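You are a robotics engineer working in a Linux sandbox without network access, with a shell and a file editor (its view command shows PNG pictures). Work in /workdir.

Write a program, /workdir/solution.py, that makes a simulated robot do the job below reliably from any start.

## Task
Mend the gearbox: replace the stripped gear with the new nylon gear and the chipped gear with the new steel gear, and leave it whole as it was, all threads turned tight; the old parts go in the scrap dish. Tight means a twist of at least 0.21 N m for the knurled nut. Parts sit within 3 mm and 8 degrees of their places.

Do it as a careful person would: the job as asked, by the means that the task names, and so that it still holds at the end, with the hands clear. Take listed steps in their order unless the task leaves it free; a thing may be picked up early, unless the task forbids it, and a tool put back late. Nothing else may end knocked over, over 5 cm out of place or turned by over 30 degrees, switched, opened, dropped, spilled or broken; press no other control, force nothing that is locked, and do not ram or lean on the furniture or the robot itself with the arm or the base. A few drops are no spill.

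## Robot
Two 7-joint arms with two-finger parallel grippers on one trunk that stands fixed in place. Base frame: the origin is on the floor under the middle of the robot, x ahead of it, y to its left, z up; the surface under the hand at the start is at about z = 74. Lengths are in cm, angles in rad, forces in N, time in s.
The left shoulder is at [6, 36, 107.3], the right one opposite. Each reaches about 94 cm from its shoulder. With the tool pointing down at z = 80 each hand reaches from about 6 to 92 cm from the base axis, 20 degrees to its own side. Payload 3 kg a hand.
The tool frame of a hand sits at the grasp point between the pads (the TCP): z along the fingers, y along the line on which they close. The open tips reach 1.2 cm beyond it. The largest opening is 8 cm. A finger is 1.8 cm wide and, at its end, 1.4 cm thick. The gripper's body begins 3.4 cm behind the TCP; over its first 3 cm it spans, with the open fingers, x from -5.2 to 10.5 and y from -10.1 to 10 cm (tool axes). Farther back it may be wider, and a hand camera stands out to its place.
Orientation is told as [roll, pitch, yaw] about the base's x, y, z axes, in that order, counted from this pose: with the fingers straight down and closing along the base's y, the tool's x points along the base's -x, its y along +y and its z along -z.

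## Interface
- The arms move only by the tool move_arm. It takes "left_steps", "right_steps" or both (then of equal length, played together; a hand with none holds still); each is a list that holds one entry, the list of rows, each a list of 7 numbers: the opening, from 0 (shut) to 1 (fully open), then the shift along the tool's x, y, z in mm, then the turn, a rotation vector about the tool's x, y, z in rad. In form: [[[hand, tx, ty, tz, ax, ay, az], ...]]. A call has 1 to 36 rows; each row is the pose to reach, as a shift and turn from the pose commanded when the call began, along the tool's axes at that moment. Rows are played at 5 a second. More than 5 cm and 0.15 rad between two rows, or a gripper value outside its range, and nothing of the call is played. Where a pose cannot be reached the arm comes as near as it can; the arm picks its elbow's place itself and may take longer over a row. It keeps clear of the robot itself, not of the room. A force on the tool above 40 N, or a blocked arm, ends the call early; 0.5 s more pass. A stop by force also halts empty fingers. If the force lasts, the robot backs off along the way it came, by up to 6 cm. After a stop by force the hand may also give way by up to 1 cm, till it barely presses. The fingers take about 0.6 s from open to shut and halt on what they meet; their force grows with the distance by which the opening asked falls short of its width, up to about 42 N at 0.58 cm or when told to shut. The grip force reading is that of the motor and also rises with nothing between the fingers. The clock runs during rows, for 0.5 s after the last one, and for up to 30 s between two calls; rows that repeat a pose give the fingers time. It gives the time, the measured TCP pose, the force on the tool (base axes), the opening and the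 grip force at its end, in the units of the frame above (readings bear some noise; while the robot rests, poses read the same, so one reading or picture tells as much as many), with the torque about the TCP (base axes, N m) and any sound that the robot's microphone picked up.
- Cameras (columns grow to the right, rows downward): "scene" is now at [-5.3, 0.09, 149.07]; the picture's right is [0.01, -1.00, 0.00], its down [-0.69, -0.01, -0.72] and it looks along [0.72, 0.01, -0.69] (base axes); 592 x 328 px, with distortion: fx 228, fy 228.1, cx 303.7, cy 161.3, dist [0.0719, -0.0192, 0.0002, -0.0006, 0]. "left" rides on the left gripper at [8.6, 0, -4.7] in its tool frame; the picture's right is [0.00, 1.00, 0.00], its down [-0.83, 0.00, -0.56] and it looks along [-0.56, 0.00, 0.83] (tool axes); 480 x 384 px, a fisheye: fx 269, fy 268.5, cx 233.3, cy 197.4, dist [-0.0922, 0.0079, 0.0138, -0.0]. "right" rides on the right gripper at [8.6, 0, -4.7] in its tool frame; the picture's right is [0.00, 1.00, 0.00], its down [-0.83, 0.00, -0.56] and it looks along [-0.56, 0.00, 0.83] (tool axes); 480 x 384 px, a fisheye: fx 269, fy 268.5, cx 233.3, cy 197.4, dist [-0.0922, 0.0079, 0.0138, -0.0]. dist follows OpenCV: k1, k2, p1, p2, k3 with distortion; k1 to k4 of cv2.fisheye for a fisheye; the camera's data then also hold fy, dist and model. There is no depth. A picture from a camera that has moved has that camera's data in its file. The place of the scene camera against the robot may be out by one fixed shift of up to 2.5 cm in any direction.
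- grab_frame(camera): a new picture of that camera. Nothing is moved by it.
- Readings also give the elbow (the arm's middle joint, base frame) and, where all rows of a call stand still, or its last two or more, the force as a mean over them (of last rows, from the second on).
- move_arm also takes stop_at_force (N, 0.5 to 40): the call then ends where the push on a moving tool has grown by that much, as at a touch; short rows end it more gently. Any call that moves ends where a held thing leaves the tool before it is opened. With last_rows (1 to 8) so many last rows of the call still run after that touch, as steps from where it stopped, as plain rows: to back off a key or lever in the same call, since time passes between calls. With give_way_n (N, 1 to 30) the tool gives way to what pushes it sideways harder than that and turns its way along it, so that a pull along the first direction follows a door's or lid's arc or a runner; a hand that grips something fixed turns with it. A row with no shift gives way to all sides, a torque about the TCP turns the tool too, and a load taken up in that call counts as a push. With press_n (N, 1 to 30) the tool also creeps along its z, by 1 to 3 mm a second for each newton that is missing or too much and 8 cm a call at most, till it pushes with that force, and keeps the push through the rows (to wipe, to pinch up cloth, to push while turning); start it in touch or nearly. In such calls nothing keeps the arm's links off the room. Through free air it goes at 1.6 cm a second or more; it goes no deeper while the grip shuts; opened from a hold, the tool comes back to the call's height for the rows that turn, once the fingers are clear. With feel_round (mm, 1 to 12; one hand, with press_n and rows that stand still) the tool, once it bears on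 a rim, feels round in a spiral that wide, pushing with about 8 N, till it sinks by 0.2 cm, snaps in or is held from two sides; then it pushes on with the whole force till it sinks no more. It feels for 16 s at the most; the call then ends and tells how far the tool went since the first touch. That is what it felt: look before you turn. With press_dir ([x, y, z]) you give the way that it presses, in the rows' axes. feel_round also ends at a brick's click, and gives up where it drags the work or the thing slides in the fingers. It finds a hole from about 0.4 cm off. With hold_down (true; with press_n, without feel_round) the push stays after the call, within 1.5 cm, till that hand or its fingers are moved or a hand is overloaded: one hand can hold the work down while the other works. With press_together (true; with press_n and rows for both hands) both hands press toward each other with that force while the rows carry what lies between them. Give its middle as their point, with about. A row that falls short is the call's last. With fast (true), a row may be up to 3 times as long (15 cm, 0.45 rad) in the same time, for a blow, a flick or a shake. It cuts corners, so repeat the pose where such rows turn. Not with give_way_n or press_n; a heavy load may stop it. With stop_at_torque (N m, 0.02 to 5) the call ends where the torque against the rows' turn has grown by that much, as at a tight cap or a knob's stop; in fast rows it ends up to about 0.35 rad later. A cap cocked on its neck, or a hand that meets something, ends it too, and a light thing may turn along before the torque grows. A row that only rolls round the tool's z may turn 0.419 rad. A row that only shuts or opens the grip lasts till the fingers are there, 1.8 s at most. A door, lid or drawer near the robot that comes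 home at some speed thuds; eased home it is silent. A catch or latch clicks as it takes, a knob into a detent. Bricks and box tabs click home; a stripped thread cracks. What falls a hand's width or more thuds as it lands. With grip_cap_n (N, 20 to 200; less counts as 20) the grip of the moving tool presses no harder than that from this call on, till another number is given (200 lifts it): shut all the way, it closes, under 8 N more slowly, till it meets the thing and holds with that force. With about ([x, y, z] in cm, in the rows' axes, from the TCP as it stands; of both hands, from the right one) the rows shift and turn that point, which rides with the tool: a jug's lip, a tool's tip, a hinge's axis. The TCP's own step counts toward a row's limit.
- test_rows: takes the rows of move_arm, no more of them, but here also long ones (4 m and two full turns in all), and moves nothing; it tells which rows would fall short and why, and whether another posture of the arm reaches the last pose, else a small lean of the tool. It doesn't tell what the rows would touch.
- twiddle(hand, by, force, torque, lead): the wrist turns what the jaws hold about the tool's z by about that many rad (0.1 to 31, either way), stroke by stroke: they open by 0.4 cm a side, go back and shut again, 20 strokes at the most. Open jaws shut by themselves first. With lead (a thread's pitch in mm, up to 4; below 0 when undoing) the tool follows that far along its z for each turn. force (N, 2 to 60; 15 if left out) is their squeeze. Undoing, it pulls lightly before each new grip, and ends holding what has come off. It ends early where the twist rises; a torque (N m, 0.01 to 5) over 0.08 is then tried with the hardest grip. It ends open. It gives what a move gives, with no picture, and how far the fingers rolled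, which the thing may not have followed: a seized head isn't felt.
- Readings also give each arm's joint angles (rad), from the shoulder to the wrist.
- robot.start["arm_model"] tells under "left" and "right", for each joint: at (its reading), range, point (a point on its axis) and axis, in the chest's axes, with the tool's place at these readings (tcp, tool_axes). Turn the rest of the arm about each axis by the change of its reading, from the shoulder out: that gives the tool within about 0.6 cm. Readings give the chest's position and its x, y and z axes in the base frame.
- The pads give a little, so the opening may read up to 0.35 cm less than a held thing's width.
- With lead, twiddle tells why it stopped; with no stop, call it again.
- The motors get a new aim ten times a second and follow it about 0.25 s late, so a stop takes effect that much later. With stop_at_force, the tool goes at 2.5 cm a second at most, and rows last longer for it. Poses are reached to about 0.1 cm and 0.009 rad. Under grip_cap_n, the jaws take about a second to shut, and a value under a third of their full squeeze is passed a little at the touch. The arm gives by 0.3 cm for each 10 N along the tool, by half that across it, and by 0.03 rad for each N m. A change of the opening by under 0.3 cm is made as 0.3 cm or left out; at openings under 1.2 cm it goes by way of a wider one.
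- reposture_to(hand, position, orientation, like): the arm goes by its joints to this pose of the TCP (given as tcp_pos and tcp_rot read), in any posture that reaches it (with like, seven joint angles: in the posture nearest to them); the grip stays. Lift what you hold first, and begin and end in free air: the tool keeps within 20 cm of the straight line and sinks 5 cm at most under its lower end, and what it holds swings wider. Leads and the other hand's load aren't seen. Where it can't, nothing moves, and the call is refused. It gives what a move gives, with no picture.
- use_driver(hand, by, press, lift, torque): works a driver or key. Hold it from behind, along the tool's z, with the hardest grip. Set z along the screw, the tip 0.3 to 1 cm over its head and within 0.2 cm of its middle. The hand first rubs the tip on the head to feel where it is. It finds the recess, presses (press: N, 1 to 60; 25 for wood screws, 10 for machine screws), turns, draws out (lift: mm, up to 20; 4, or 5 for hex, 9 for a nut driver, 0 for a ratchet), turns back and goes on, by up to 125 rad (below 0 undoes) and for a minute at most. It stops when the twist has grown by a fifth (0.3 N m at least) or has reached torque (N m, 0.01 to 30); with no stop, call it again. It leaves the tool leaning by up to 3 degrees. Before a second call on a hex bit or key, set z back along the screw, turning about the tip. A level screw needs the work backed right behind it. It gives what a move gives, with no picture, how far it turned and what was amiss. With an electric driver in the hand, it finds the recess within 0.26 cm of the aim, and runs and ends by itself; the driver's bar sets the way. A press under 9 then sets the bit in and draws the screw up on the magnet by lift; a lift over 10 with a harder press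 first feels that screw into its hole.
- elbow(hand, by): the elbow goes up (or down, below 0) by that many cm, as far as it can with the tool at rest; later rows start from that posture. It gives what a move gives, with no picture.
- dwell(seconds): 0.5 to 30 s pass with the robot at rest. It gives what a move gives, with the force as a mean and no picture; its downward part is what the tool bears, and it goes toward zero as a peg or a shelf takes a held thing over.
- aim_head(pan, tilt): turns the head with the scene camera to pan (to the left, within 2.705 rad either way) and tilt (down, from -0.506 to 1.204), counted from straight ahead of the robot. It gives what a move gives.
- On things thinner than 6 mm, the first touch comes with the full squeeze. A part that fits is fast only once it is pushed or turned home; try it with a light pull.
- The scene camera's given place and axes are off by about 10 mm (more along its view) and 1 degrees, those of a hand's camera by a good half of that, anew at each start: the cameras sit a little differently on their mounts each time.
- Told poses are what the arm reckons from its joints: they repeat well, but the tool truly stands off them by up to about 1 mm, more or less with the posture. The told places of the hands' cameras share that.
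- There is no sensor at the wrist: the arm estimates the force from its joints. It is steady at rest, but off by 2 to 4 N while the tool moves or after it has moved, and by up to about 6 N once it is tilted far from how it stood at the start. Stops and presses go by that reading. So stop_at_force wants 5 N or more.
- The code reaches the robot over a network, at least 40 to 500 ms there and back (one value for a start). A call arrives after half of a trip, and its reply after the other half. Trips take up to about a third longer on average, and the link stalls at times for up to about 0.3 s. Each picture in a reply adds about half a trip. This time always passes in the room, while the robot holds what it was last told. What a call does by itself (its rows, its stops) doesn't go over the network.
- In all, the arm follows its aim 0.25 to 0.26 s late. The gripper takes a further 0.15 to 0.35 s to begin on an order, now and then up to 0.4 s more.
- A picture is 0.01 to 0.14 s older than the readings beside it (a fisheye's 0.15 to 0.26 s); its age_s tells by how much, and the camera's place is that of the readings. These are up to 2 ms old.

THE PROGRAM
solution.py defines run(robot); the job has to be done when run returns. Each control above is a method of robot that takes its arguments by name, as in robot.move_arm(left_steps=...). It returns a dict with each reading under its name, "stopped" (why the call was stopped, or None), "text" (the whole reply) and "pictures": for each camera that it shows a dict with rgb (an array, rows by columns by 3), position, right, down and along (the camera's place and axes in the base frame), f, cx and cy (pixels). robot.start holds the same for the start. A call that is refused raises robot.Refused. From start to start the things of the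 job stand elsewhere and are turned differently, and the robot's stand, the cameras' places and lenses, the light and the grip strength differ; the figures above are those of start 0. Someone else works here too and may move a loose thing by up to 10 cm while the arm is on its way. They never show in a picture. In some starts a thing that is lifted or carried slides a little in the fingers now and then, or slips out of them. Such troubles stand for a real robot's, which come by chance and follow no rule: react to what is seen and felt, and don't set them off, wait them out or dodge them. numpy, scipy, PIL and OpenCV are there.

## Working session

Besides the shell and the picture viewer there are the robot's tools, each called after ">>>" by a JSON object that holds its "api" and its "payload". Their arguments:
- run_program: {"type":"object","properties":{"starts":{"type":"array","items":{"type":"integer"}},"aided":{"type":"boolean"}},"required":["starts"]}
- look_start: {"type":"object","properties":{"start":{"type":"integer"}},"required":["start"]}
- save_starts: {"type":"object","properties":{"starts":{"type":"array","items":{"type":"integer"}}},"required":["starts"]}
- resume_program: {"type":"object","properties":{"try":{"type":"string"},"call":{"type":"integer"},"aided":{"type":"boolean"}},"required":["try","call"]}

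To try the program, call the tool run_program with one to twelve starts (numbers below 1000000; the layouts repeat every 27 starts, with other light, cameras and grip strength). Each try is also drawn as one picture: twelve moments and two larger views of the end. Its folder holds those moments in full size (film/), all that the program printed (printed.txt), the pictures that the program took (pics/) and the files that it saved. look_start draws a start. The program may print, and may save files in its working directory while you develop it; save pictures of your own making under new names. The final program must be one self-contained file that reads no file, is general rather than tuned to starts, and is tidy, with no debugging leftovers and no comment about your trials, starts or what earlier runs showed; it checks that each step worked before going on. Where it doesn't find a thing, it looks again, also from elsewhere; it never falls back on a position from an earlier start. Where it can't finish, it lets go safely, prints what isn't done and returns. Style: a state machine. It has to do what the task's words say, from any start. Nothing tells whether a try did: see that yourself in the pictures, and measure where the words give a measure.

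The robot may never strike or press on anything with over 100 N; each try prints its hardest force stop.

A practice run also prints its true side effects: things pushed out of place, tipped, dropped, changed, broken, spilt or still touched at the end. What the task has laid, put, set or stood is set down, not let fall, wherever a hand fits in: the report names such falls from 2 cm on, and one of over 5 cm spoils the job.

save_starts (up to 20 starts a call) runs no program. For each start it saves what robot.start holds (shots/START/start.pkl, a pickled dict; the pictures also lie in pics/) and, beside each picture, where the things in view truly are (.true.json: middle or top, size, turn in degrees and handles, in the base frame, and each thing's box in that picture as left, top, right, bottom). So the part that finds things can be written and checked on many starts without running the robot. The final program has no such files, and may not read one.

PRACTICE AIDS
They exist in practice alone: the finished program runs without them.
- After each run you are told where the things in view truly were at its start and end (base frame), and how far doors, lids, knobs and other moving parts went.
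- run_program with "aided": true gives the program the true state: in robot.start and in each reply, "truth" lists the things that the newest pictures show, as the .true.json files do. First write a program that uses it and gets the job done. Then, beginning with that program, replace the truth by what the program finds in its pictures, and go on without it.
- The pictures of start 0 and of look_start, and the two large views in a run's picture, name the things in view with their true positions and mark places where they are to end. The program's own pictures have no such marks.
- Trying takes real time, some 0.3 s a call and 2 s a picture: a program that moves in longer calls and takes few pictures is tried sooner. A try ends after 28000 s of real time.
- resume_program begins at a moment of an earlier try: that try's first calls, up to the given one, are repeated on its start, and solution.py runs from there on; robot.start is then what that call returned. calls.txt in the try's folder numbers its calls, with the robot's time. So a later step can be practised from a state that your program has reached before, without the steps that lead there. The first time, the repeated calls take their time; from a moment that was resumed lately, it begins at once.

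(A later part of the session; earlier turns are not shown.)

```bash
cd /workdir && cat src/p1_shapes.py src/p2_vision.py
```

```text
"""Mend the gearbox: take it apart, swap both gears, close it and tighten the nut.

Lengths are in cm. A pose is [x, y, z, roll, pitch, yaw]. A part's origin lies at its
foot, on its bore; the case's lies under its stud, with x pointing away from the motor.
A hand's pose is that of its TCP, with z pointing up the gripper and the camera at -x.
"""
import math
from collections import Counter, namedtuple
from enum import Enum, auto
from functools import lru_cache

import cv2
import numpy as np
from scipy.spatial.transform import Rotation

TABLE = 74.0
FINGERS_DOWN = np.diag([-1.0, 1.0, -1.0])


# ---------------------------------------------------------------- poses

def turn_of(pose):
    return Rotation.from_euler("xyz", pose[3:]).as_matrix()


def to_base(pose, points):
    return np.asarray(points) @ turn_of(pose).T + pose[:3]


def to_local(pose, points):
    return (np.asarray(points) - pose[:3]) @ turn_of(pose)


def compose(outer, inner):
    turn = Rotation.from_matrix(turn_of(outer) @ turn_of(inner))
    return np.r_[to_base(outer, inner[:3]), turn.as_euler("xyz")]


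def invert(pose):
    return np.r_[to_local(pose, np.zeros(3)), Rotation.from_matrix(turn_of(pose).T).as_euler("xyz")]


def upright(x, y, z, yaw=0.0):
    return np.array([x, y, z, 0.0, 0.0, yaw])


def raised(pose, by):
    return pose + upright(0.0, 0.0, by)


def at_height(points, z):
    return np.concatenate([points[..., :2], np.full(points.shape[:-1] + (1,), z)], axis=-1)


def apart(one, other):
    """The distance between points or poses, seen from above."""
    return np.linalg.norm(one[..., :2] - other[..., :2], axis=-1)


def wrap(angle):
    return (angle + math.pi) % (2 * math.pi) - math.pi


def square_grid(centre, half, step):
    """Points round a centre; the first index runs along x, the second along y."""
    axis = np.arange(-int(half / step), int(half / step) + 1) * step
    return np.stack(np.meshgrid(axis, axis, indexing="ij"), -1) + np.asarray(centre)[:2]


# ---------------------------------------------------------------- shapes

# An upright prism over a rounded rectangle, in its part's own axes; blur is the
# uncertainty of its outline in a picture, in pixels (large for teeth).
Block = namedtuple("Block", "x y half_x half_y radius foot top blur", defaults=(0.6,))
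# Blocks give outlines and take up room, rims only give outlines, bulk only takes up room.
Shape = namedtuple("Shape", "blocks rims bulk", defaults=((), ()))


def disc(radius, foot, top, blur=0.6, x=0.0, y=0.0):
    return Block(x, y, radius, radius, radius, foot, top, blur)


def bore(radius, top):
    return disc(radius, top, top, 0.3)


def housing(foot, top):
    return Block(-1.9, 0.3, 7.6, 4.8, 1.2, foot, top)


MOTOR = Block(-15.2, 2.9, 5.7, 3.2, 0.5, 0.0, 6.8)
STUD = disc(0.4, 0.0, 11.1)
POST = disc(0.4, 0.0, 6.5, x=-4.46)
DOWELS = (disc(0.3, 0.0, 6.1, x=-8.25, y=0.3), disc(0.3, 0.0, 6.1, x=4.5, y=0.3))

NUT = Shape((disc(1.47, 0.6, 1.9),), (bore(0.4, 1.9),), (disc(0.9, 0.0, 0.6),))
CLUSTER = Shape((disc(2.28, 0.0, 1.4, 1.5), disc(1.08, 1.4, 3.8, 1.5)), (bore(0.4, 3.8),))
WHEEL = Shape((disc(3.22, 0.0, 0.8, 1.2), disc(1.08, 0.8, 2.8)), (bore(0.4, 2.8),))
COVER = Shape((housing(0.0, 3.4), disc(1.78, 3.4, 5.2)), (bore(0.45, 5.2),))
OPEN_CASE = Shape((housing(0.5, 4.6),), (Block(-1.9, 0.3, 7.2, 4.4, 0.8, 4.6, 4.6),), (MOTOR, STUD, POST) + DOWELS)
COVERED_CASE = Shape((housing(0.5, 8.0), disc(1.78, 8.0, 9.8)), (), (MOTOR, STUD))
DISH = Shape((Block(0.0, 0.0, 6.0, 8.0, 1.7, 0.0, 2.2),))
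DISH_FLOOR = 0.4


def whole_case(nut_foot):
    return Shape(COVERED_CASE.blocks + (disc(1.47, nut_foot + 0.6, nut_foot + 1.9),),
                 (bore(0.4, nut_foot + 1.9),), (MOTOR,))


def is_round(shape):
    return shape.blocks[0].half_x == shape.blocks[0].radius


def height_of(shape):
    return max(block.top for block in shape.blocks + shape.bulk)


@lru_cache(maxsize=None)
def outline(block, step=0.3):
    """Points round a block and their outward normals."""
    inner = np.array([block.half_x, block.half_y]) - block.radius
    count = max(5, int(math.pi / 2 * block.radius / step))
    points, normals = [], []
    for quarter, signs in enumerate([(1, 1), (-1, 1), (-1, -1), (1, -1)]):
        angles = (quarter + (np.arange(count) + 0.5) / count) * math.pi / 2
        normal = np.c_[np.cos(angles), np.sin(angles)]
        points.append(signs * inner + block.radius * normal)
        normals.append(normal)
        length = 2 * inner[quarter % 2]
        steps = int(length / step)
        if steps:
            angle = (quarter + 1) * math.pi / 2
            normal = np.array([math.cos(angle), math.sin(angle)])
            run = (np.arange(steps) + 0.5)[:, None] / steps * length * [-normal[1], normal[0]]
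            points.append(signs * inner + block.radius * normal + run)
            normals.append(np.tile(normal, (steps, 1)))
    return np.vstack(points) + [block.x, block.y], np.vstack(normals)


def plan_distance(block, points):
    """Signed distance from a block's outline, seen from above."""
    over = np.abs(points[..., :2] - [block.x, block.y]) - [block.half_x, block.half_y] + block.radius
    return np.linalg.norm(np.maximum(over, 0), axis=-1) + np.minimum(over.max(-1), 0) - block.radius


def hull_of(block):
    """Points whose convex hull is the block."""
    ring = outline(block)[0]
    return np.vstack([at_height(ring, block.foot), at_height(ring, block.top)])


@lru_cache(maxsize=None)
def roof_of(shape):
    """Points that cover a shape as it is seen from above."""
    points = []
    for block in shape.blocks + shape.bulk:
        grid = square_grid(block, max(block.half_x, block.half_y), 1.0)
        points += [hull_of(block), at_height(grid[plan_distance(block, grid) < 0], block.top)]
    return np.vstack(points)
from p1_shapes import *  #DEV

# ---------------------------------------------------------------- pictures

def sample(image, pixels):
    """An image's values at points between its pixels; 0 outside it."""
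    flat = pixels.reshape(-1, 2).astype(np.float32)
    padded = np.vstack([flat, np.zeros((-len(flat) % 512, 2), np.float32)]).reshape(-1, 512, 2)
    values = cv2.remap(image, padded, None, cv2.INTER_LINEAR)
    return values.reshape(padded.size // 2, -1)[:len(flat)].reshape(pixels.shape[:-1] + image.shape[2:])


def ramp(values, start, end):
    return np.clip((values - start) / (end - start), 0, 1).astype(np.float32)


class Camera:
    """What has been learnt about a hand's camera."""

    def __init__(self):
        self.mount = np.zeros(6)  # its shift and turn off its told place
        self.table_tint = None


class Picture:
    """A hand camera's picture, with what it shows sorted by colour."""

    def __init__(self, data, camera, tool, gap):
        self.lens = data
        self.camera = camera
        self.tool = tool
        self.told_axes = np.array([data["right"], data["down"], data["along"]]).T
        rgb = data["rgb"].astype(np.float32)
        red, green, blue = cv2.split(rgb)
        self.channels = np.dstack([cv2.GaussianBlur((red + green + blue) / 3, (0, 0), 0.6),
                                   cv2.GaussianBlur(red - blue, (0, 0), 0.9),
                                   cv2.GaussianBlur(green - (red + blue) / 2, (0, 0), 0.9)])
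        self.valid = np.zeros(red.shape, np.float32)
        cv2.circle(self.valid, (int(data["cx"]), int(data["cy"])), int(0.97 * data["f"]), 1, -1)
        self.valid[:3] = self.valid[-3:] = self.valid[:, :3] = self.valid[:, -3:] = 0
        self._hide_fingers(gap)
        self.colours = self._sort_colours(rgb)

    def eye(self, mount=None):
        """The camera's place and axes."""
        mount = self.camera.mount if mount is None else mount
        return (self.lens["position"] + self.told_axes @ mount[:3],
                self.told_axes @ Rotation.from_rotvec(mount[3:]).as_matrix())

    def project(self, points, mount=None):
        place, axes = self.eye(mount)
        ray = (points - place) @ axes
        side = np.maximum(np.hypot(ray[..., 0], ray[..., 1]), 1e-9)
        angle = np.minimum(np.arctan2(side, ray[..., 2]), 1.5)
        scale = angle * np.polyval([*self.lens["dist"][::-1], 1.0], angle ** 2) / side
        return (ray[..., :2] * scale[..., None] * [self.lens["f"], self.lens["fy"]]
                + [self.lens["cx"], self.lens["cy"]])

    def silhouette(self, hulls, border=0):
        """1 where the picture shows any of the convex hulls, or lies within a border of pixels."""
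        mask = np.zeros(self.valid.shape, np.float32)
        for points in hulls:
            cv2.fillConvexPoly(mask, cv2.convexHull(self.project(points).astype(np.int32)), 1)
        return cv2.dilate(mask, np.ones((2 * border + 1,) * 2, np.uint8))

    def hide(self, shape, pose, border):
        """Leave out the part of the picture that a thing takes up."""
        hulls = [to_base(pose, hull_of(block)) for block in shape.blocks + shape.bulk]
        self.valid = self.valid * (1 - self.silhouette(hulls, border))

    def _hide_fingers(self, gap):
        margin = 0.12 if self.camera.mount.any() else 0.6
        pad = [(0.0, -1.2), (1.5, -1.2), (0.0, 1.4), (1.8, 1.4)]
        shank = [(0.6, 1.2), (2.0, 0.0), (3.0, 3.6), (5.5, 3.0)]
        hulls = [to_base(self.tool, [[x, side * (gap / 2 + y + dy), z + dz] for y, z in piece
                                     for x in (-1.0 - margin, 1.0 + margin)
                                     for dy in (-margin, margin) for dz in (-margin, margin)])
                 for side in (-1, 1) for piece in (pad, shank)]
        self.valid *= 1 - self.silhouette(hulls)

    def _sort_colours(self, rgb):
        """Colours are judged against the table's, the commonest one in the camera's first picture."""
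        red, green, blue = cv2.split(np.log(cv2.GaussianBlur(rgb, (0, 0), 1.0) + 6))
        tints = np.dstack([red - blue, (red + green + blue) / 3])
        if self.camera.table_tint is None:
            seen = tints[self.valid > 0]
            levels = np.arange(-0.5, 1.5, 0.02)
            near = max((np.abs(seen[:, 0] - level) < 0.08 for level in levels), key=np.sum)
            self.camera.table_tint = np.median(seen[near], axis=0)
        warmth, light = np.moveaxis(tints - self.camera.table_tint, -1, 0)
        blue, gold = ramp(warmth, -0.6, -0.75), ramp(warmth, 0.1, 0.2)
        cool = np.maximum(ramp(warmth, -0.13, -0.23), ramp(light, -1.0, -1.3))
        wood = (1 - cool) * (1 - gold)
        return {"wood": wood, "grey": cool * (1 - blue) * (1 - gold), "blue": blue, "gold": gold,
                "grey or greasy": (1 - wood * ramp(light, -0.7, -0.45)) * (1 - blue)}

    def slopes(self, blur):
        """The picture's structure tensor (xx, xy, yy), summed over its channels."""
        smooth = cv2.GaussianBlur(self.channels, (0, 0), blur)
        dx, dy = (cv2.Sobel(smooth, cv2.CV_32F, *order, scale=0.125) for order in ((1, 0), (0, 1)))
        return np.dstack([(dx * dx).sum(2), (dx * dy).sum(2), (dy * dy).sum(2)]) * self.valid[..., None]


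# ---------------------------------------------------------------- fitting shapes to edges

Edges = namedtuple("Edges", "points pixels normals blur")
MOUNT_SPREAD = np.array([0.6, 0.6, 0.6, 0.012, 0.012, 0.012])
FEWEST_EDGES = 25


def visible_edges(shape, pose, picture):
    """The points of a shape's outlines that the picture can show."""
    points, tangents, blur = [], [], []
    for block in shape.blocks + shape.rims:
        ring, normal = outline(block)
        for z in {block.foot, block.top}:
            points.append(at_height(ring, z))
            tangents.append(at_height(normal[:, ::-1] * [-1, 1], 0.0))
            blur.append(np.full(len(ring), block.blur * (1 if z == block.top else 2)))
    points, tangents, blur = np.vstack(points), np.vstack(tangents), np.concatenate(blur)
    sight = to_local(pose, picture.eye()[0]) - points
    sight /= np.linalg.norm(sight, axis=1, keepdims=True)
    rays = points[:, None] + sight[:, None] * np.geomspace(0.2, 14, 28)[:, None]
    seen = np.ones(len(points), bool)
    for block in shape.blocks + shape.bulk:
        inside = (rays[..., 2] > block.foot) & (rays[..., 2] < block.top) & (plan_distance(block, rays) < 0)
        seen &= ~inside.any(1)
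    pixels = picture.project(to_base(pose, points))
    along = picture.project(to_base(pose, points + 0.02 * tangents)) - pixels
    normals = along[:, ::-1] * [1, -1] / np.maximum(np.linalg.norm(along, axis=1, keepdims=True), 1e-9)
    seen &= sample(picture.valid, pixels) > 0.99
    return Edges(points[seen], pixels[seen], normals[seen], blur[seen])


def edge_support(tensor, pixels, normals):
    """0 to 1: how clearly the picture has an edge across each normal."""
    xx, xy, yy = np.moveaxis(sample(tensor, pixels), -1, 0)
    nx, ny = normals.T
    across = xx * nx * nx + 2 * xy * nx * ny + yy * ny * ny
    return np.maximum(2 * across - xx - yy, 0) / (xx + yy + 4.0)


def support(shape, pose, picture):
    """0 to 1: how well the picture's edges bear a pose out, in the direction where they do so least."""
    edges = visible_edges(shape, pose, picture)
    if len(edges.points) < FEWEST_EDGES:
        return 0.0
    values = edge_support(picture.slopes(0.8), edges.pixels, edges.normals)
    angles = np.arange(6) * math.pi / 6
    weights = (edges.normals @ [np.cos(angles), np.sin(angles)]) ** 2 / edges.blur[:, None]
    return float((values @ weights / (weights.sum(0) + 1.0)).min())


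def best_shift(shape, pose, picture, reach, turns):
    """The pose, shifted over its floor and turned, whose outlines lie best on edges."""
    shifts = square_grid((0, 0), reach, 0.12).reshape(-1, 2)
    ways = np.eye(3)[:2]
    tensor = picture.slopes(1.3)
    best, best_score = pose, -1.0
    for turn in turns:
        turned = pose + upright(0, 0, 0, turn)
        edges = visible_edges(shape, turned, picture)
        if len(edges.points) < FEWEST_EDGES:
            continue
        points = to_base(turned, edges.points)
        rates = np.stack([picture.project(points + 0.5 * way) - picture.project(points - 0.5 * way) for way in ways])
        pixels = edges.pixels + np.tensordot(shifts, rates, 1)
        scores = np.average(edge_support(tensor, pixels, edges.normals), axis=1, weights=1 / edges.blur)
        if scores.max() > best_score:
            best, best_score = turned + upright(*shifts[scores.argmax()] @ ways), scores.max()
    return best


def best_rise(shape, pose, picture, lowest, highest):
    """How far above a pose a shape's outlines lie best on edges, and how well (0 to 1)."""
    tensor = picture.slopes(1.0)

    def score(rise):
        edges = visible_edges(shape, raised(pose, rise), picture)
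        if len(edges.points) < FEWEST_EDGES:
            return 0.0
        return edge_support(tensor, edges.pixels, edges.normals) @ (1 / edges.blur) / (np.sum(1 / edges.blur) + 5.0)

    rise = max(np.arange(lowest, highest, 0.05), key=score)
    return rise, score(rise)


def snap(edges, picture, reach):
    """The nearest strong edge across each outline point: (points, pixels, normals, weights)."""
    offsets = np.arange(-reach - 1, reach + 1.01, 0.5)
    tangents = edges.normals[:, ::-1] * [-1, 1] * np.maximum(1.0, 1.5 * edges.blur)[:, None]
    line = edges.pixels[:, None] + offsets[:, None] * edges.normals[:, None]
    profile = sum(sample(picture.channels, line + k * tangents[:, None]) for k in (-1, 0, 1)) / 3
    slope = np.linalg.norm(profile[:, 2:] - profile[:, :-2], axis=2)
    offsets = offsets[1:-1]
    peaks = (slope[:, 1:-1] >= slope[:, :-2]) & (slope[:, 1:-1] > slope[:, 2:])
    merit = peaks * slope[:, 1:-1] * np.exp(-0.5 * (offsets[1:-1] / (0.6 * reach)) ** 2)
    index, rows = merit.argmax(1) + 1, np.arange(len(slope))
    before, peak, after = (slope[rows, index + k] for k in (-1, 0, 1))
    offset = offsets[index] + 0.25 * (before - after) / np.minimum(before - 2 * peak + after, -1e-6)
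    found = merit.max(1) > 0
    weights = peak ** 2 / (peak ** 2 + 25.0) / edges.blur
    pixels = edges.pixels + offset[:, None] * edges.normals
    return edges.points[found], pixels[found], edges.normals[found], weights[found]


def match_edges(shape, poses, pictures, reach):
    """Each picture that shows enough of the shape, with the edges found in it."""
    edges = [visible_edges(shape, pose, picture) for pose, picture in zip(poses, pictures)]
    return [(picture, *snap(seen, picture, reach)) for picture, seen in zip(pictures, edges)
            if len(seen.points) >= FEWEST_EDGES]


def adjust(matches, pose, prior, spread, free_mount):
    """Robust least squares over a pose and, if asked, the camera's mount.

    spread tells how far the pose may lie off the prior, along and about the prior's own axes.
    """
    def misfit(values):
        moved = compose(prior, values[:6])
        return np.concatenate([((picture.project(to_base(moved, points), values[6:]) - pixels) * normals).sum(1)
                               for picture, points, pixels, normals, _ in matches])

    if not matches:
        return pose
    camera = matches[0][0].camera
    values = np.r_[compose(invert(prior), pose), camera.mount]
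    spread = np.r_[spread, MOUNT_SPREAD * free_mount]
    free = np.flatnonzero(spread)
    stiffness = 1 / spread[free] ** 2
    weights = np.concatenate([match[-1] for match in matches])
    for tolerance in (3.0, 3.0, 1.2, 1.2, 1.2):
        error = misfit(values)
        rates = np.stack([(misfit(values + 1e-4 * np.eye(12)[k]) - error) / 1e-4 for k in free], 1)
        trust = 0.25 * weights ** 2 / (1 + (error * weights / tolerance) ** 2)
        values[free] -= np.linalg.solve(rates.T @ (rates * trust[:, None]) + np.diag(stiffness),
                                        rates.T @ (trust * error) + stiffness * values[free])
    camera.mount = values[6:]
    return compose(prior, values[:6])


def refine(shape, pose, pictures, spread, prior=None, free_mount=False, reaches=(4, 3, 2)):
    """Pull a pose onto the nearest edges."""
    prior = pose if prior is None else prior
    for reach in reaches:
        pose = adjust(match_edges(shape, [pose] * len(pictures), pictures, reach), pose, prior, spread, free_mount)
    return pose


def spread_on_floor(shape, height=0.0):
    return np.array([5.0, 5.0, height, 0.0, 0.0, 0.0 if is_round(shape) else 0.5])


def fit_standing(shape, pose, picture, reach=1.0, height=0.0):
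    """The pose of an upright thing from one picture, given a guess within reach."""
    turns = (0.0,) if is_round(shape) else np.arange(-4, 5) * 0.025
    return refine(shape, best_shift(shape, pose, picture, reach, turns), [picture], spread_on_floor(shape, height))


def calibrate(shape, pose, pictures):
    """Solve for a camera's mount and a thing's pose from several pictures of it."""
    singles = [fit_standing(shape, pose, picture, 2.0, height=1.0) for picture in pictures]
    spread = spread_on_floor(shape, 0.05)
    fitted = adjust(match_edges(shape, singles, pictures, 2), pose, pose, spread, True)
    return refine(shape, fitted, pictures, spread, pose, True, (4, 3, 2, 2))


# ---------------------------------------------------------------- finding things by colour

def patches(shape, colour, picture, centre, reach, yaws, floor=TABLE, count=3):
    """The best (score, pose) at which a patch of a colour has the shape's footprint."""
    solids = [shape.blocks[0]] + [MOTOR] * (MOTOR in shape.bulk)
    cell = 0.25 if is_round(shape) else 0.5
    extent = max(np.abs(outline(block)[0]).max() for block in solids) + 3.0
    grid, stamp = square_grid(centre, reach + extent, cell), square_grid((0, 0), extent, cell)
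    ground = picture.colours["wood"] + (colour != "blue") * picture.colours["blue"]
    layers = np.dstack([picture.valid, picture.colours[colour] * picture.valid, ground * picture.valid])
    foot, middle, top = (sample(layers, picture.project(at_height(grid, floor + z)))
                         for z in np.linspace(solids[0].foot, solids[0].top, 3))
    around = np.maximum(foot, top)

    def share(values, seen, mask):
        """The mean of the values under a mask; what isn't seen counts a little against it."""
        kernel = mask.astype(np.float32) / mask.sum()
        hits, known = (cv2.filter2D(image, -1, kernel, borderType=cv2.BORDER_CONSTANT) for image in (values, seen))
        return hits / (0.7 * known + 0.3)

    scores = []
    for yaw in yaws:
        local = to_local(upright(0, 0, 0, yaw), at_height(stamp, 0.0))
        distance = np.min([plan_distance(block, local) for block in solids], axis=0)
        scores.append(share(middle[..., 1], middle[..., 0], distance < 0) ** 2
                      * share(around[..., 2], around[..., 0], (distance > 0.3) & (distance < 1.4)))
    scores = np.array(scores) * (apart(grid, np.asarray(centre)) < reach)
    best = []
    for _ in range(count):
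        turn, *index = np.unravel_index(scores.argmax(), scores.shape)
        best.append((float(scores.max()), upright(*grid[tuple(index)], floor, yaws[turn])))
        scores[:, apart(grid, best[-1][1]) < 2.5] = 0
    return best
```

```bash
cd /workdir && cat src/p3_hand.py src/p4_scene.py
```

```text
from p2_vision import *  #DEV

# ---------------------------------------------------------------- things

class Setback(Exception):
    """A step didn't go as meant; it may be tried again."""


class Thing:
    """Something in the room: where it was last seen and what carries it."""

    def __init__(self, name, shape, colour):
        self.name = name
        self.shape = shape
        self.colour = colour
        self.base = None  # the case, the dish or a hand; None on the table
        self.place = None  # the pose in the base's axes; None while it is missing

    @property
    def pose(self):
        return self.place if self.base is None else compose(self.base.pose, self.place)

    def rest_on(self, base, pose):
        self.base = base
        self.place = pose if base is None else compose(invert(base.pose), pose)


class Part(Thing):
    """A piece of the gearbox.

    It is gripped hold above its foot, where it is width wide. seat is its place in
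    the case, and it meets its pin with its foot entry above the table. Slid down the pin,
    it comes to a stop rest above its seat.
    """

    def __init__(self, name, shape, colour, hold, width, seat, entry, rest=0.0):
        super().__init__(name, shape, colour)
        self.hold = hold
        self.width = width
        self.seat = seat
        self.entry = entry
        self.rest = rest


# ---------------------------------------------------------------- hands

ROW_SHIFT = 3.0
ROW_TURN = 0.125
ROW_ROLL = 0.4
ROWS_PER_CALL = 24
FULL_OPENING = 8.0
ARM_LENGTH = 71.8  # shoulder to wrist, stretched
WRIST_OFFSET = np.array([8.8, 20.7])  # from the TCP back and up to the wrist, fingers down
WRIST_RANGE = 1.75
ELBOW_SWAY = 7.0
BODY = Block(-2.65, 0.0, 7.85, 10.1, 3.0, 3.4, 6.4)


def steps_between(start, end, shift=ROW_SHIFT):
    """Poses on the straight way from start to end, one for each row."""
    change = end - start
    count = math.ceil(max(np.linalg.norm(change[:3]) / shift, np.linalg.norm(change[3:]) / ROW_TURN, 1))
    return [start + change * (k + 1) / count for k in range(count)]


def gripper_blocks(gap):
    """The room that a gripper takes up."""
    fingers = [(0.75, 0.75, -1.2), (1.6, 1.0, 0.3), (2.8, 1.8, 1.8)]
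    return [BODY] + [Block(0.0, side * (gap / 2 + out), 1.0, half, 0.2, foot, BODY.foot)
                     for side in (-1, 1) for out, half, foot in fingers]


class Hand:
    """One arm with its gripper and camera. Its yaw is counted on past a half turn, as the wrist is wound."""

    def __init__(self, robot, side):
        self.robot = robot
        self.side = side
        self.sign = 1 if side == "left" else -1
        self.shoulder = np.array([6.0, 36.0 * self.sign, 107.3])
        self.home = upright(35.0, 31.0 * self.sign, 104.0)
        self.camera = Camera()
        self.calibrated_on = set()
        self.load = None
        self.sighting_error = 0.0  # how much too high the camera sees the load
        self.opening = FULL_OPENING
        self._read(robot.start)

    def _read(self, reply):
        joints = reply[self.side + "_joint angles"]
        wound = self.sign * (joints[6] - joints[0] - joints[2])
        self.pose = np.r_[reply[self.side + "_tcp_pos"], reply[self.side + "_tcp_rot"]]
        self.pose[5] = wound + wrap(self.pose[5] - wound)
        self.gap = reply[self.side + "_finger_gap"]
        self.elbow = np.array(reply[self.side + "_elbow"])

    def _call(self, control, **arguments):
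        try:
            reply = control(**arguments)
        except self.robot.Refused as refusal:
            raise Setback(f"the {self.side} arm refused a call: {refusal}") from None
        self._read(reply)
        return reply

    def stretch(self, pose):
        return float(apart(pose, self.shoulder))

    def bearing(self, pose):
        return math.atan2(pose[1] - self.shoulder[1], pose[0] - self.shoulder[0])

    def spare_reach(self, pose):
        return ARM_LENGTH - math.hypot(self.stretch(pose) - WRIST_OFFSET[0],
                                       pose[2] + WRIST_OFFSET[1] - self.shoulder[2])

    def straighten_elbow(self):
        """The elbow drifts sideways as the arm works; bring it back up, away from walls."""
        bearing = self.bearing(self.pose)
        if abs(to_local(upright(*self.shoulder, bearing), self.elbow)[1]) > ELBOW_SWAY:
            self._call(self.robot.elbow, hand=self.side, by=15)

    def pose_for(self, part_pose, yaw):
        """The hand's pose, at about that yaw, that puts its load at part_pose."""
        if is_round(self.load.shape):
            part_pose = upright(*part_pose[:3], yaw + self.load.place[5])
        pose = compose(part_pose, invert(self.load.place))
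        pose[5] = yaw + wrap(pose[5] - yaw)
        return pose

    def play(self, poses, **options):
        """Go through poses, one to a row. Tells why it was stopped, or None."""
        for first in range(0, len(poses), ROWS_PER_CALL):
            axes = turn_of(self.pose) @ FINGERS_DOWN
            stopped = self._move([[*(10 * (pose[:3] - self.pose[:3]) @ axes),
                                   *Rotation.from_matrix(axes.T @ turn_of(pose) @ FINGERS_DOWN).as_rotvec()]
                                  for pose in poses[first:first + ROWS_PER_CALL]], **options)
            if stopped:
                return stopped
        return None

    def _move(self, steps, **options):
        rows = [[float(value) for value in (self.opening / FULL_OPENING, *step)] for step in steps]
        stopped = self._call(self.robot.move_arm, **{self.side + "_steps": [rows]}, **options)["stopped"]
        part = self.load
        if part and self.gap < part.width - 0.7:
            part.rest_on(None, upright(*part.pose[:2], TABLE, part.pose[5]))
            self.load = None
            raise Setback(f"the {part.name} slipped out of the fingers")
        return stopped

    def roll_to(self, yaw):
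        """Turn quickly about the tool's own axis."""
        angle = self.pose[5] - yaw
        angles = np.linspace(0.0, angle, math.ceil(abs(angle) / ROW_ROLL) + 1)
        self._move([[0, 0, 0, 0, 0, angle] for angle in angles])

    def follow(self, waypoints, shift=ROW_SHIFT):
        """Move through free air, straight from each waypoint to the next."""
        poses = [self.pose]
        for waypoint in waypoints:
            if np.abs(waypoint - poses[-1]).max() > 0.001:
                poses += steps_between(poses[-1], waypoint, shift)
        stopped = self.play(poses[1:] + poses[-1:])
        error = self.pose - poses[-1]
        if stopped or np.linalg.norm(error[:3]) > 1.0 or np.abs(error[3:]).max() > 0.1:
            raise Setback(f"the {self.side} hand didn't get to its aim: {stopped or 'out of reach'}")

    def settle(self, pose):
        """Go to a pose nearby and correct what the arm falls short."""
        for _ in range(3):
            self.follow([pose], shift=1.5)
            if apart(self.pose, pose) < 0.09:
                break

    def probe(self, pose, force):
        """Move slowly to a pose, or till the push grows by a force. Tells how far short it ended."""
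        self.play(steps_between(self.pose, pose, 0.3), stop_at_force=force)
        return float(np.linalg.norm(self.pose[:3] - pose[:3]))

    def feel_down(self):
        """Press the load down, feeling round for its pin."""
        self.play([self.pose] * 3, press_n=8, feel_round=4)

    def wiggle_down(self, angle, force):
        """Press the load down, turning it to and fro."""
        swing = angle * np.sin(np.linspace(0.0, 2 * math.pi, 21))
        self.play([self.pose + upright(0, 0, 0, turn) for turn in swing], press_n=force)

    def set_opening(self, opening):
        self.opening = opening
        self.play([self.pose] * 3)

    def twist(self, readings):
        """The torque about the vertical, as a mean over readings."""
        return np.mean([self._call(self.robot.dwell, seconds=0.5)[self.side + "_ft_torque"][2]
                        for _ in range(readings)])

    def take(self, part, pose):
        self.opening = 0.0
        self.load = part
        part.rest_on(self, pose)

    def release(self, base, pose, opening):
        self.load.rest_on(base, pose)
        self.load = None
        self.set_opening(opening)

    def picture(self):
        data = self.robot.grab_frame(camera=self.side)["pictures"][self.side]
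        return Picture(data, self.camera, self.pose, self.gap)
from p3_hand import *  #DEV

# ---------------------------------------------------------------- the table and what is on it

WORK_CENTRE = np.array([62.0, 0.0])
WORK_RADIUS = 60.0
SURE_SUPPORT = 0.65
LEAST_SUPPORT = 0.5


class Case(Thing):
    """The gear case, whose looks depend on what is fitted to it."""

    def __init__(self, cover, nut):
        self.cover, self.nut = cover, nut
        self.name, self.colour, self.base, self.place = "gear case", "grey or greasy", None, None

    @property
    def shape(self):
        if self.cover.base is not self:
            return OPEN_CASE
        return whole_case(round(self.nut.place[2], 1)) if self.nut.base is self else COVERED_CASE


class Scene:
    """All that is known about the things and the free table between them."""

    def __init__(self):
        cluster = dict(hold=3.1, width=2.15, seat=upright(POST.x, POST.y, 3.0), entry=POST.top)
        wheel = dict(hold=3.25, width=2.15, seat=upright(0, 0, 4.7), entry=STUD.top)
        self.nut = Part("knurled nut", NUT, "gold", 1.5, 2.9, upright(0, 0, 9.8), STUD.top, rest=0.7)
        self.cover = Part("cover", COVER, "grey", 4.9, 3.55, upright(0, 0, 4.6), STUD.top)
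        self.chipped = Part("chipped gear", WHEEL, "grey", **wheel)
        self.stripped = Part("stripped gear", CLUSTER, "gold", **cluster)
        self.nylon = Part("nylon gear", CLUSTER, "grey", **cluster)
        self.steel = Part("steel gear", WHEEL, "grey", **wheel)
        self.case = Case(self.cover, self.nut)
        self.dish = Thing("scrap dish", DISH, "blue")
        for part in (self.nut, self.cover, self.chipped, self.stripped):
            part.base, part.place = self.case, part.seat
        self.things = [self.case, self.dish, self.steel, self.nylon, self.cover, self.nut, self.chipped, self.stripped]
        self.grid = square_grid(WORK_CENTRE, 80.0, 1.0)
        self.bare = np.zeros(self.grid.shape[:2], bool)
        self.covered = np.zeros(self.grid.shape[:2], bool)

    def known(self, but=()):
        """The things whose places are known and that are in no hand."""
        return [thing for thing in self.things
                if thing not in but and not isinstance(thing.base, Hand) and thing.place is not None
                and (thing.base is None or thing.base.place is not None)]

    def roofs(self, but=()):
        points = [to_base(thing.pose, roof_of(thing.shape)) for thing in self.known(but)]
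        return np.vstack(points + [np.zeros((1, 3))])

    # -- finding things

    def spot(self, thing, pictures, centre, reach):
        """Look for a thing that stands on the table or in the dish. Tells whether it was found."""
        slack = 0.0 if pictures[0].camera.mount.any() else 1.0
        if is_round(thing.shape):
            yaws = [0.0]
        elif thing.place is None:
            yaws = np.arange(-24, 24) * math.pi / 24
        else:
            yaws = np.arange(-10, 11) * math.pi / 24 + thing.pose[5]
        best, best_merit = None, 0.0
        for picture in pictures:
            for score, guess in patches(thing.shape, thing.colour, picture, centre, reach, yaws):
                if score < (0.6 if is_round(thing.shape) else 0.4) or self._taken(thing, guess):
                    continue
                guess[2] = self.floor_at(thing, guess)
                pose = fit_standing(thing.shape, guess, picture, 1.3, slack)
                backing = support(thing.shape, pose, picture)
                if backing > LEAST_SUPPORT and backing * score ** 2 > best_merit:
                    best, best_merit = upright(*pose[:2], guess[2], pose[5]), backing * score ** 2
        if best is not None:
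            thing.rest_on(self.dish if best[2] > TABLE else None, best)
        return best is not None

    def track(self, thing, picture):
        """Bring a thing's place up to date from a close picture. Tells whether it was found."""
        slack = 0.0 if picture.camera.mount.any() else 1.0
        pose = fit_standing(thing.shape, thing.pose, picture, 1.0 + slack, slack)
        if support(thing.shape, pose, picture) > (LEAST_SUPPORT if apart(pose, thing.pose) < 0.4 else SURE_SUPPORT):
            thing.rest_on(thing.base, upright(*pose[:2], thing.pose[2], pose[5]))
            return True
        return self.spot(thing, [picture], thing.pose, 14.0)

    def _taken(self, thing, pose):
        """Whether a pose lies on another thing of the same colour."""
        others = [other for other in self.known(but=[thing]) if thing.colour in other.colour]
        return any(plan_distance(block, to_local(other.pose, pose[:3])) < 0
                   for other in others for block in other.shape.blocks + other.shape.bulk)

    def floor_at(self, thing, pose):
        in_dish = (isinstance(thing, Part) and self.dish.place is not None
                   and plan_distance(DISH.blocks[0], to_local(self.dish.pose, pose[:3])) < -1.0)
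        return TABLE + DISH_FLOOR * in_dish

    # -- free room

    def map_table(self, picture):
        """Note where a picture shows bare table, and where things that aren't the job's."""
        pixels = picture.project(at_height(self.grid, TABLE))
        own = picture.silhouette([to_base(thing.pose, roof_of(thing.shape)) for thing in self.known()], border=8)
        self.bare |= sample(picture.colours["wood"] * picture.valid, pixels) > 0.8
        self.covered |= sample(picture.colours["grey"] * picture.valid * (1 - own), pixels) > 0.8

    def _distance_map(self, blocked):
        free, blocked = (cv2.distanceTransform(mask.astype(np.uint8), cv2.DIST_L2, 5) for mask in (~blocked, blocked))
        return free - blocked

    def leeway(self, pose):
        """How far a gripper's body stays from walls and other tall things, seen from above."""
        tall = cv2.morphologyEx((self.covered & ~self.bare).astype(np.uint8), cv2.MORPH_OPEN, np.ones((5, 5)))
        cells = to_base(pose, hull_of(BODY))[:, :2] - self.grid[0, 0]
        return float(sample(self._distance_map(tall > 0), cells[:, ::-1]).min())

    def room_on_table(self, but):
        """For each grid point, the distance to the nearest thing or edge of the table."""
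        blocked = ~self.bare
        cells = np.rint(self.roofs(but)[:, :2] - self.grid[0, 0]).astype(int).clip(0, len(blocked) - 1)
        blocked[cells[:, 0], cells[:, 1]] = True
        return self._distance_map(blocked)


def clear_height(blocks, pose, roofs, margin):
    """The least z at which blocks that ride with an upright pose pass over all the roofs."""
    local = to_local(upright(*pose[:2], 0.0, pose[5]), roofs)
    return max(local[plan_distance(block, local) < margin, 2].max(initial=TABLE) - block.foot for block in blocks)


def carried_blocks(hand):
    """The room that a hand takes up with its load."""
    blocks = gripper_blocks(max(hand.gap, hand.opening))
    if hand.load:
        radius = np.linalg.norm(roof_of(hand.load.shape)[:, :2], axis=1).max()
        blocks.append(disc(radius, hand.load.place[2], 0.0))
    return blocks
```

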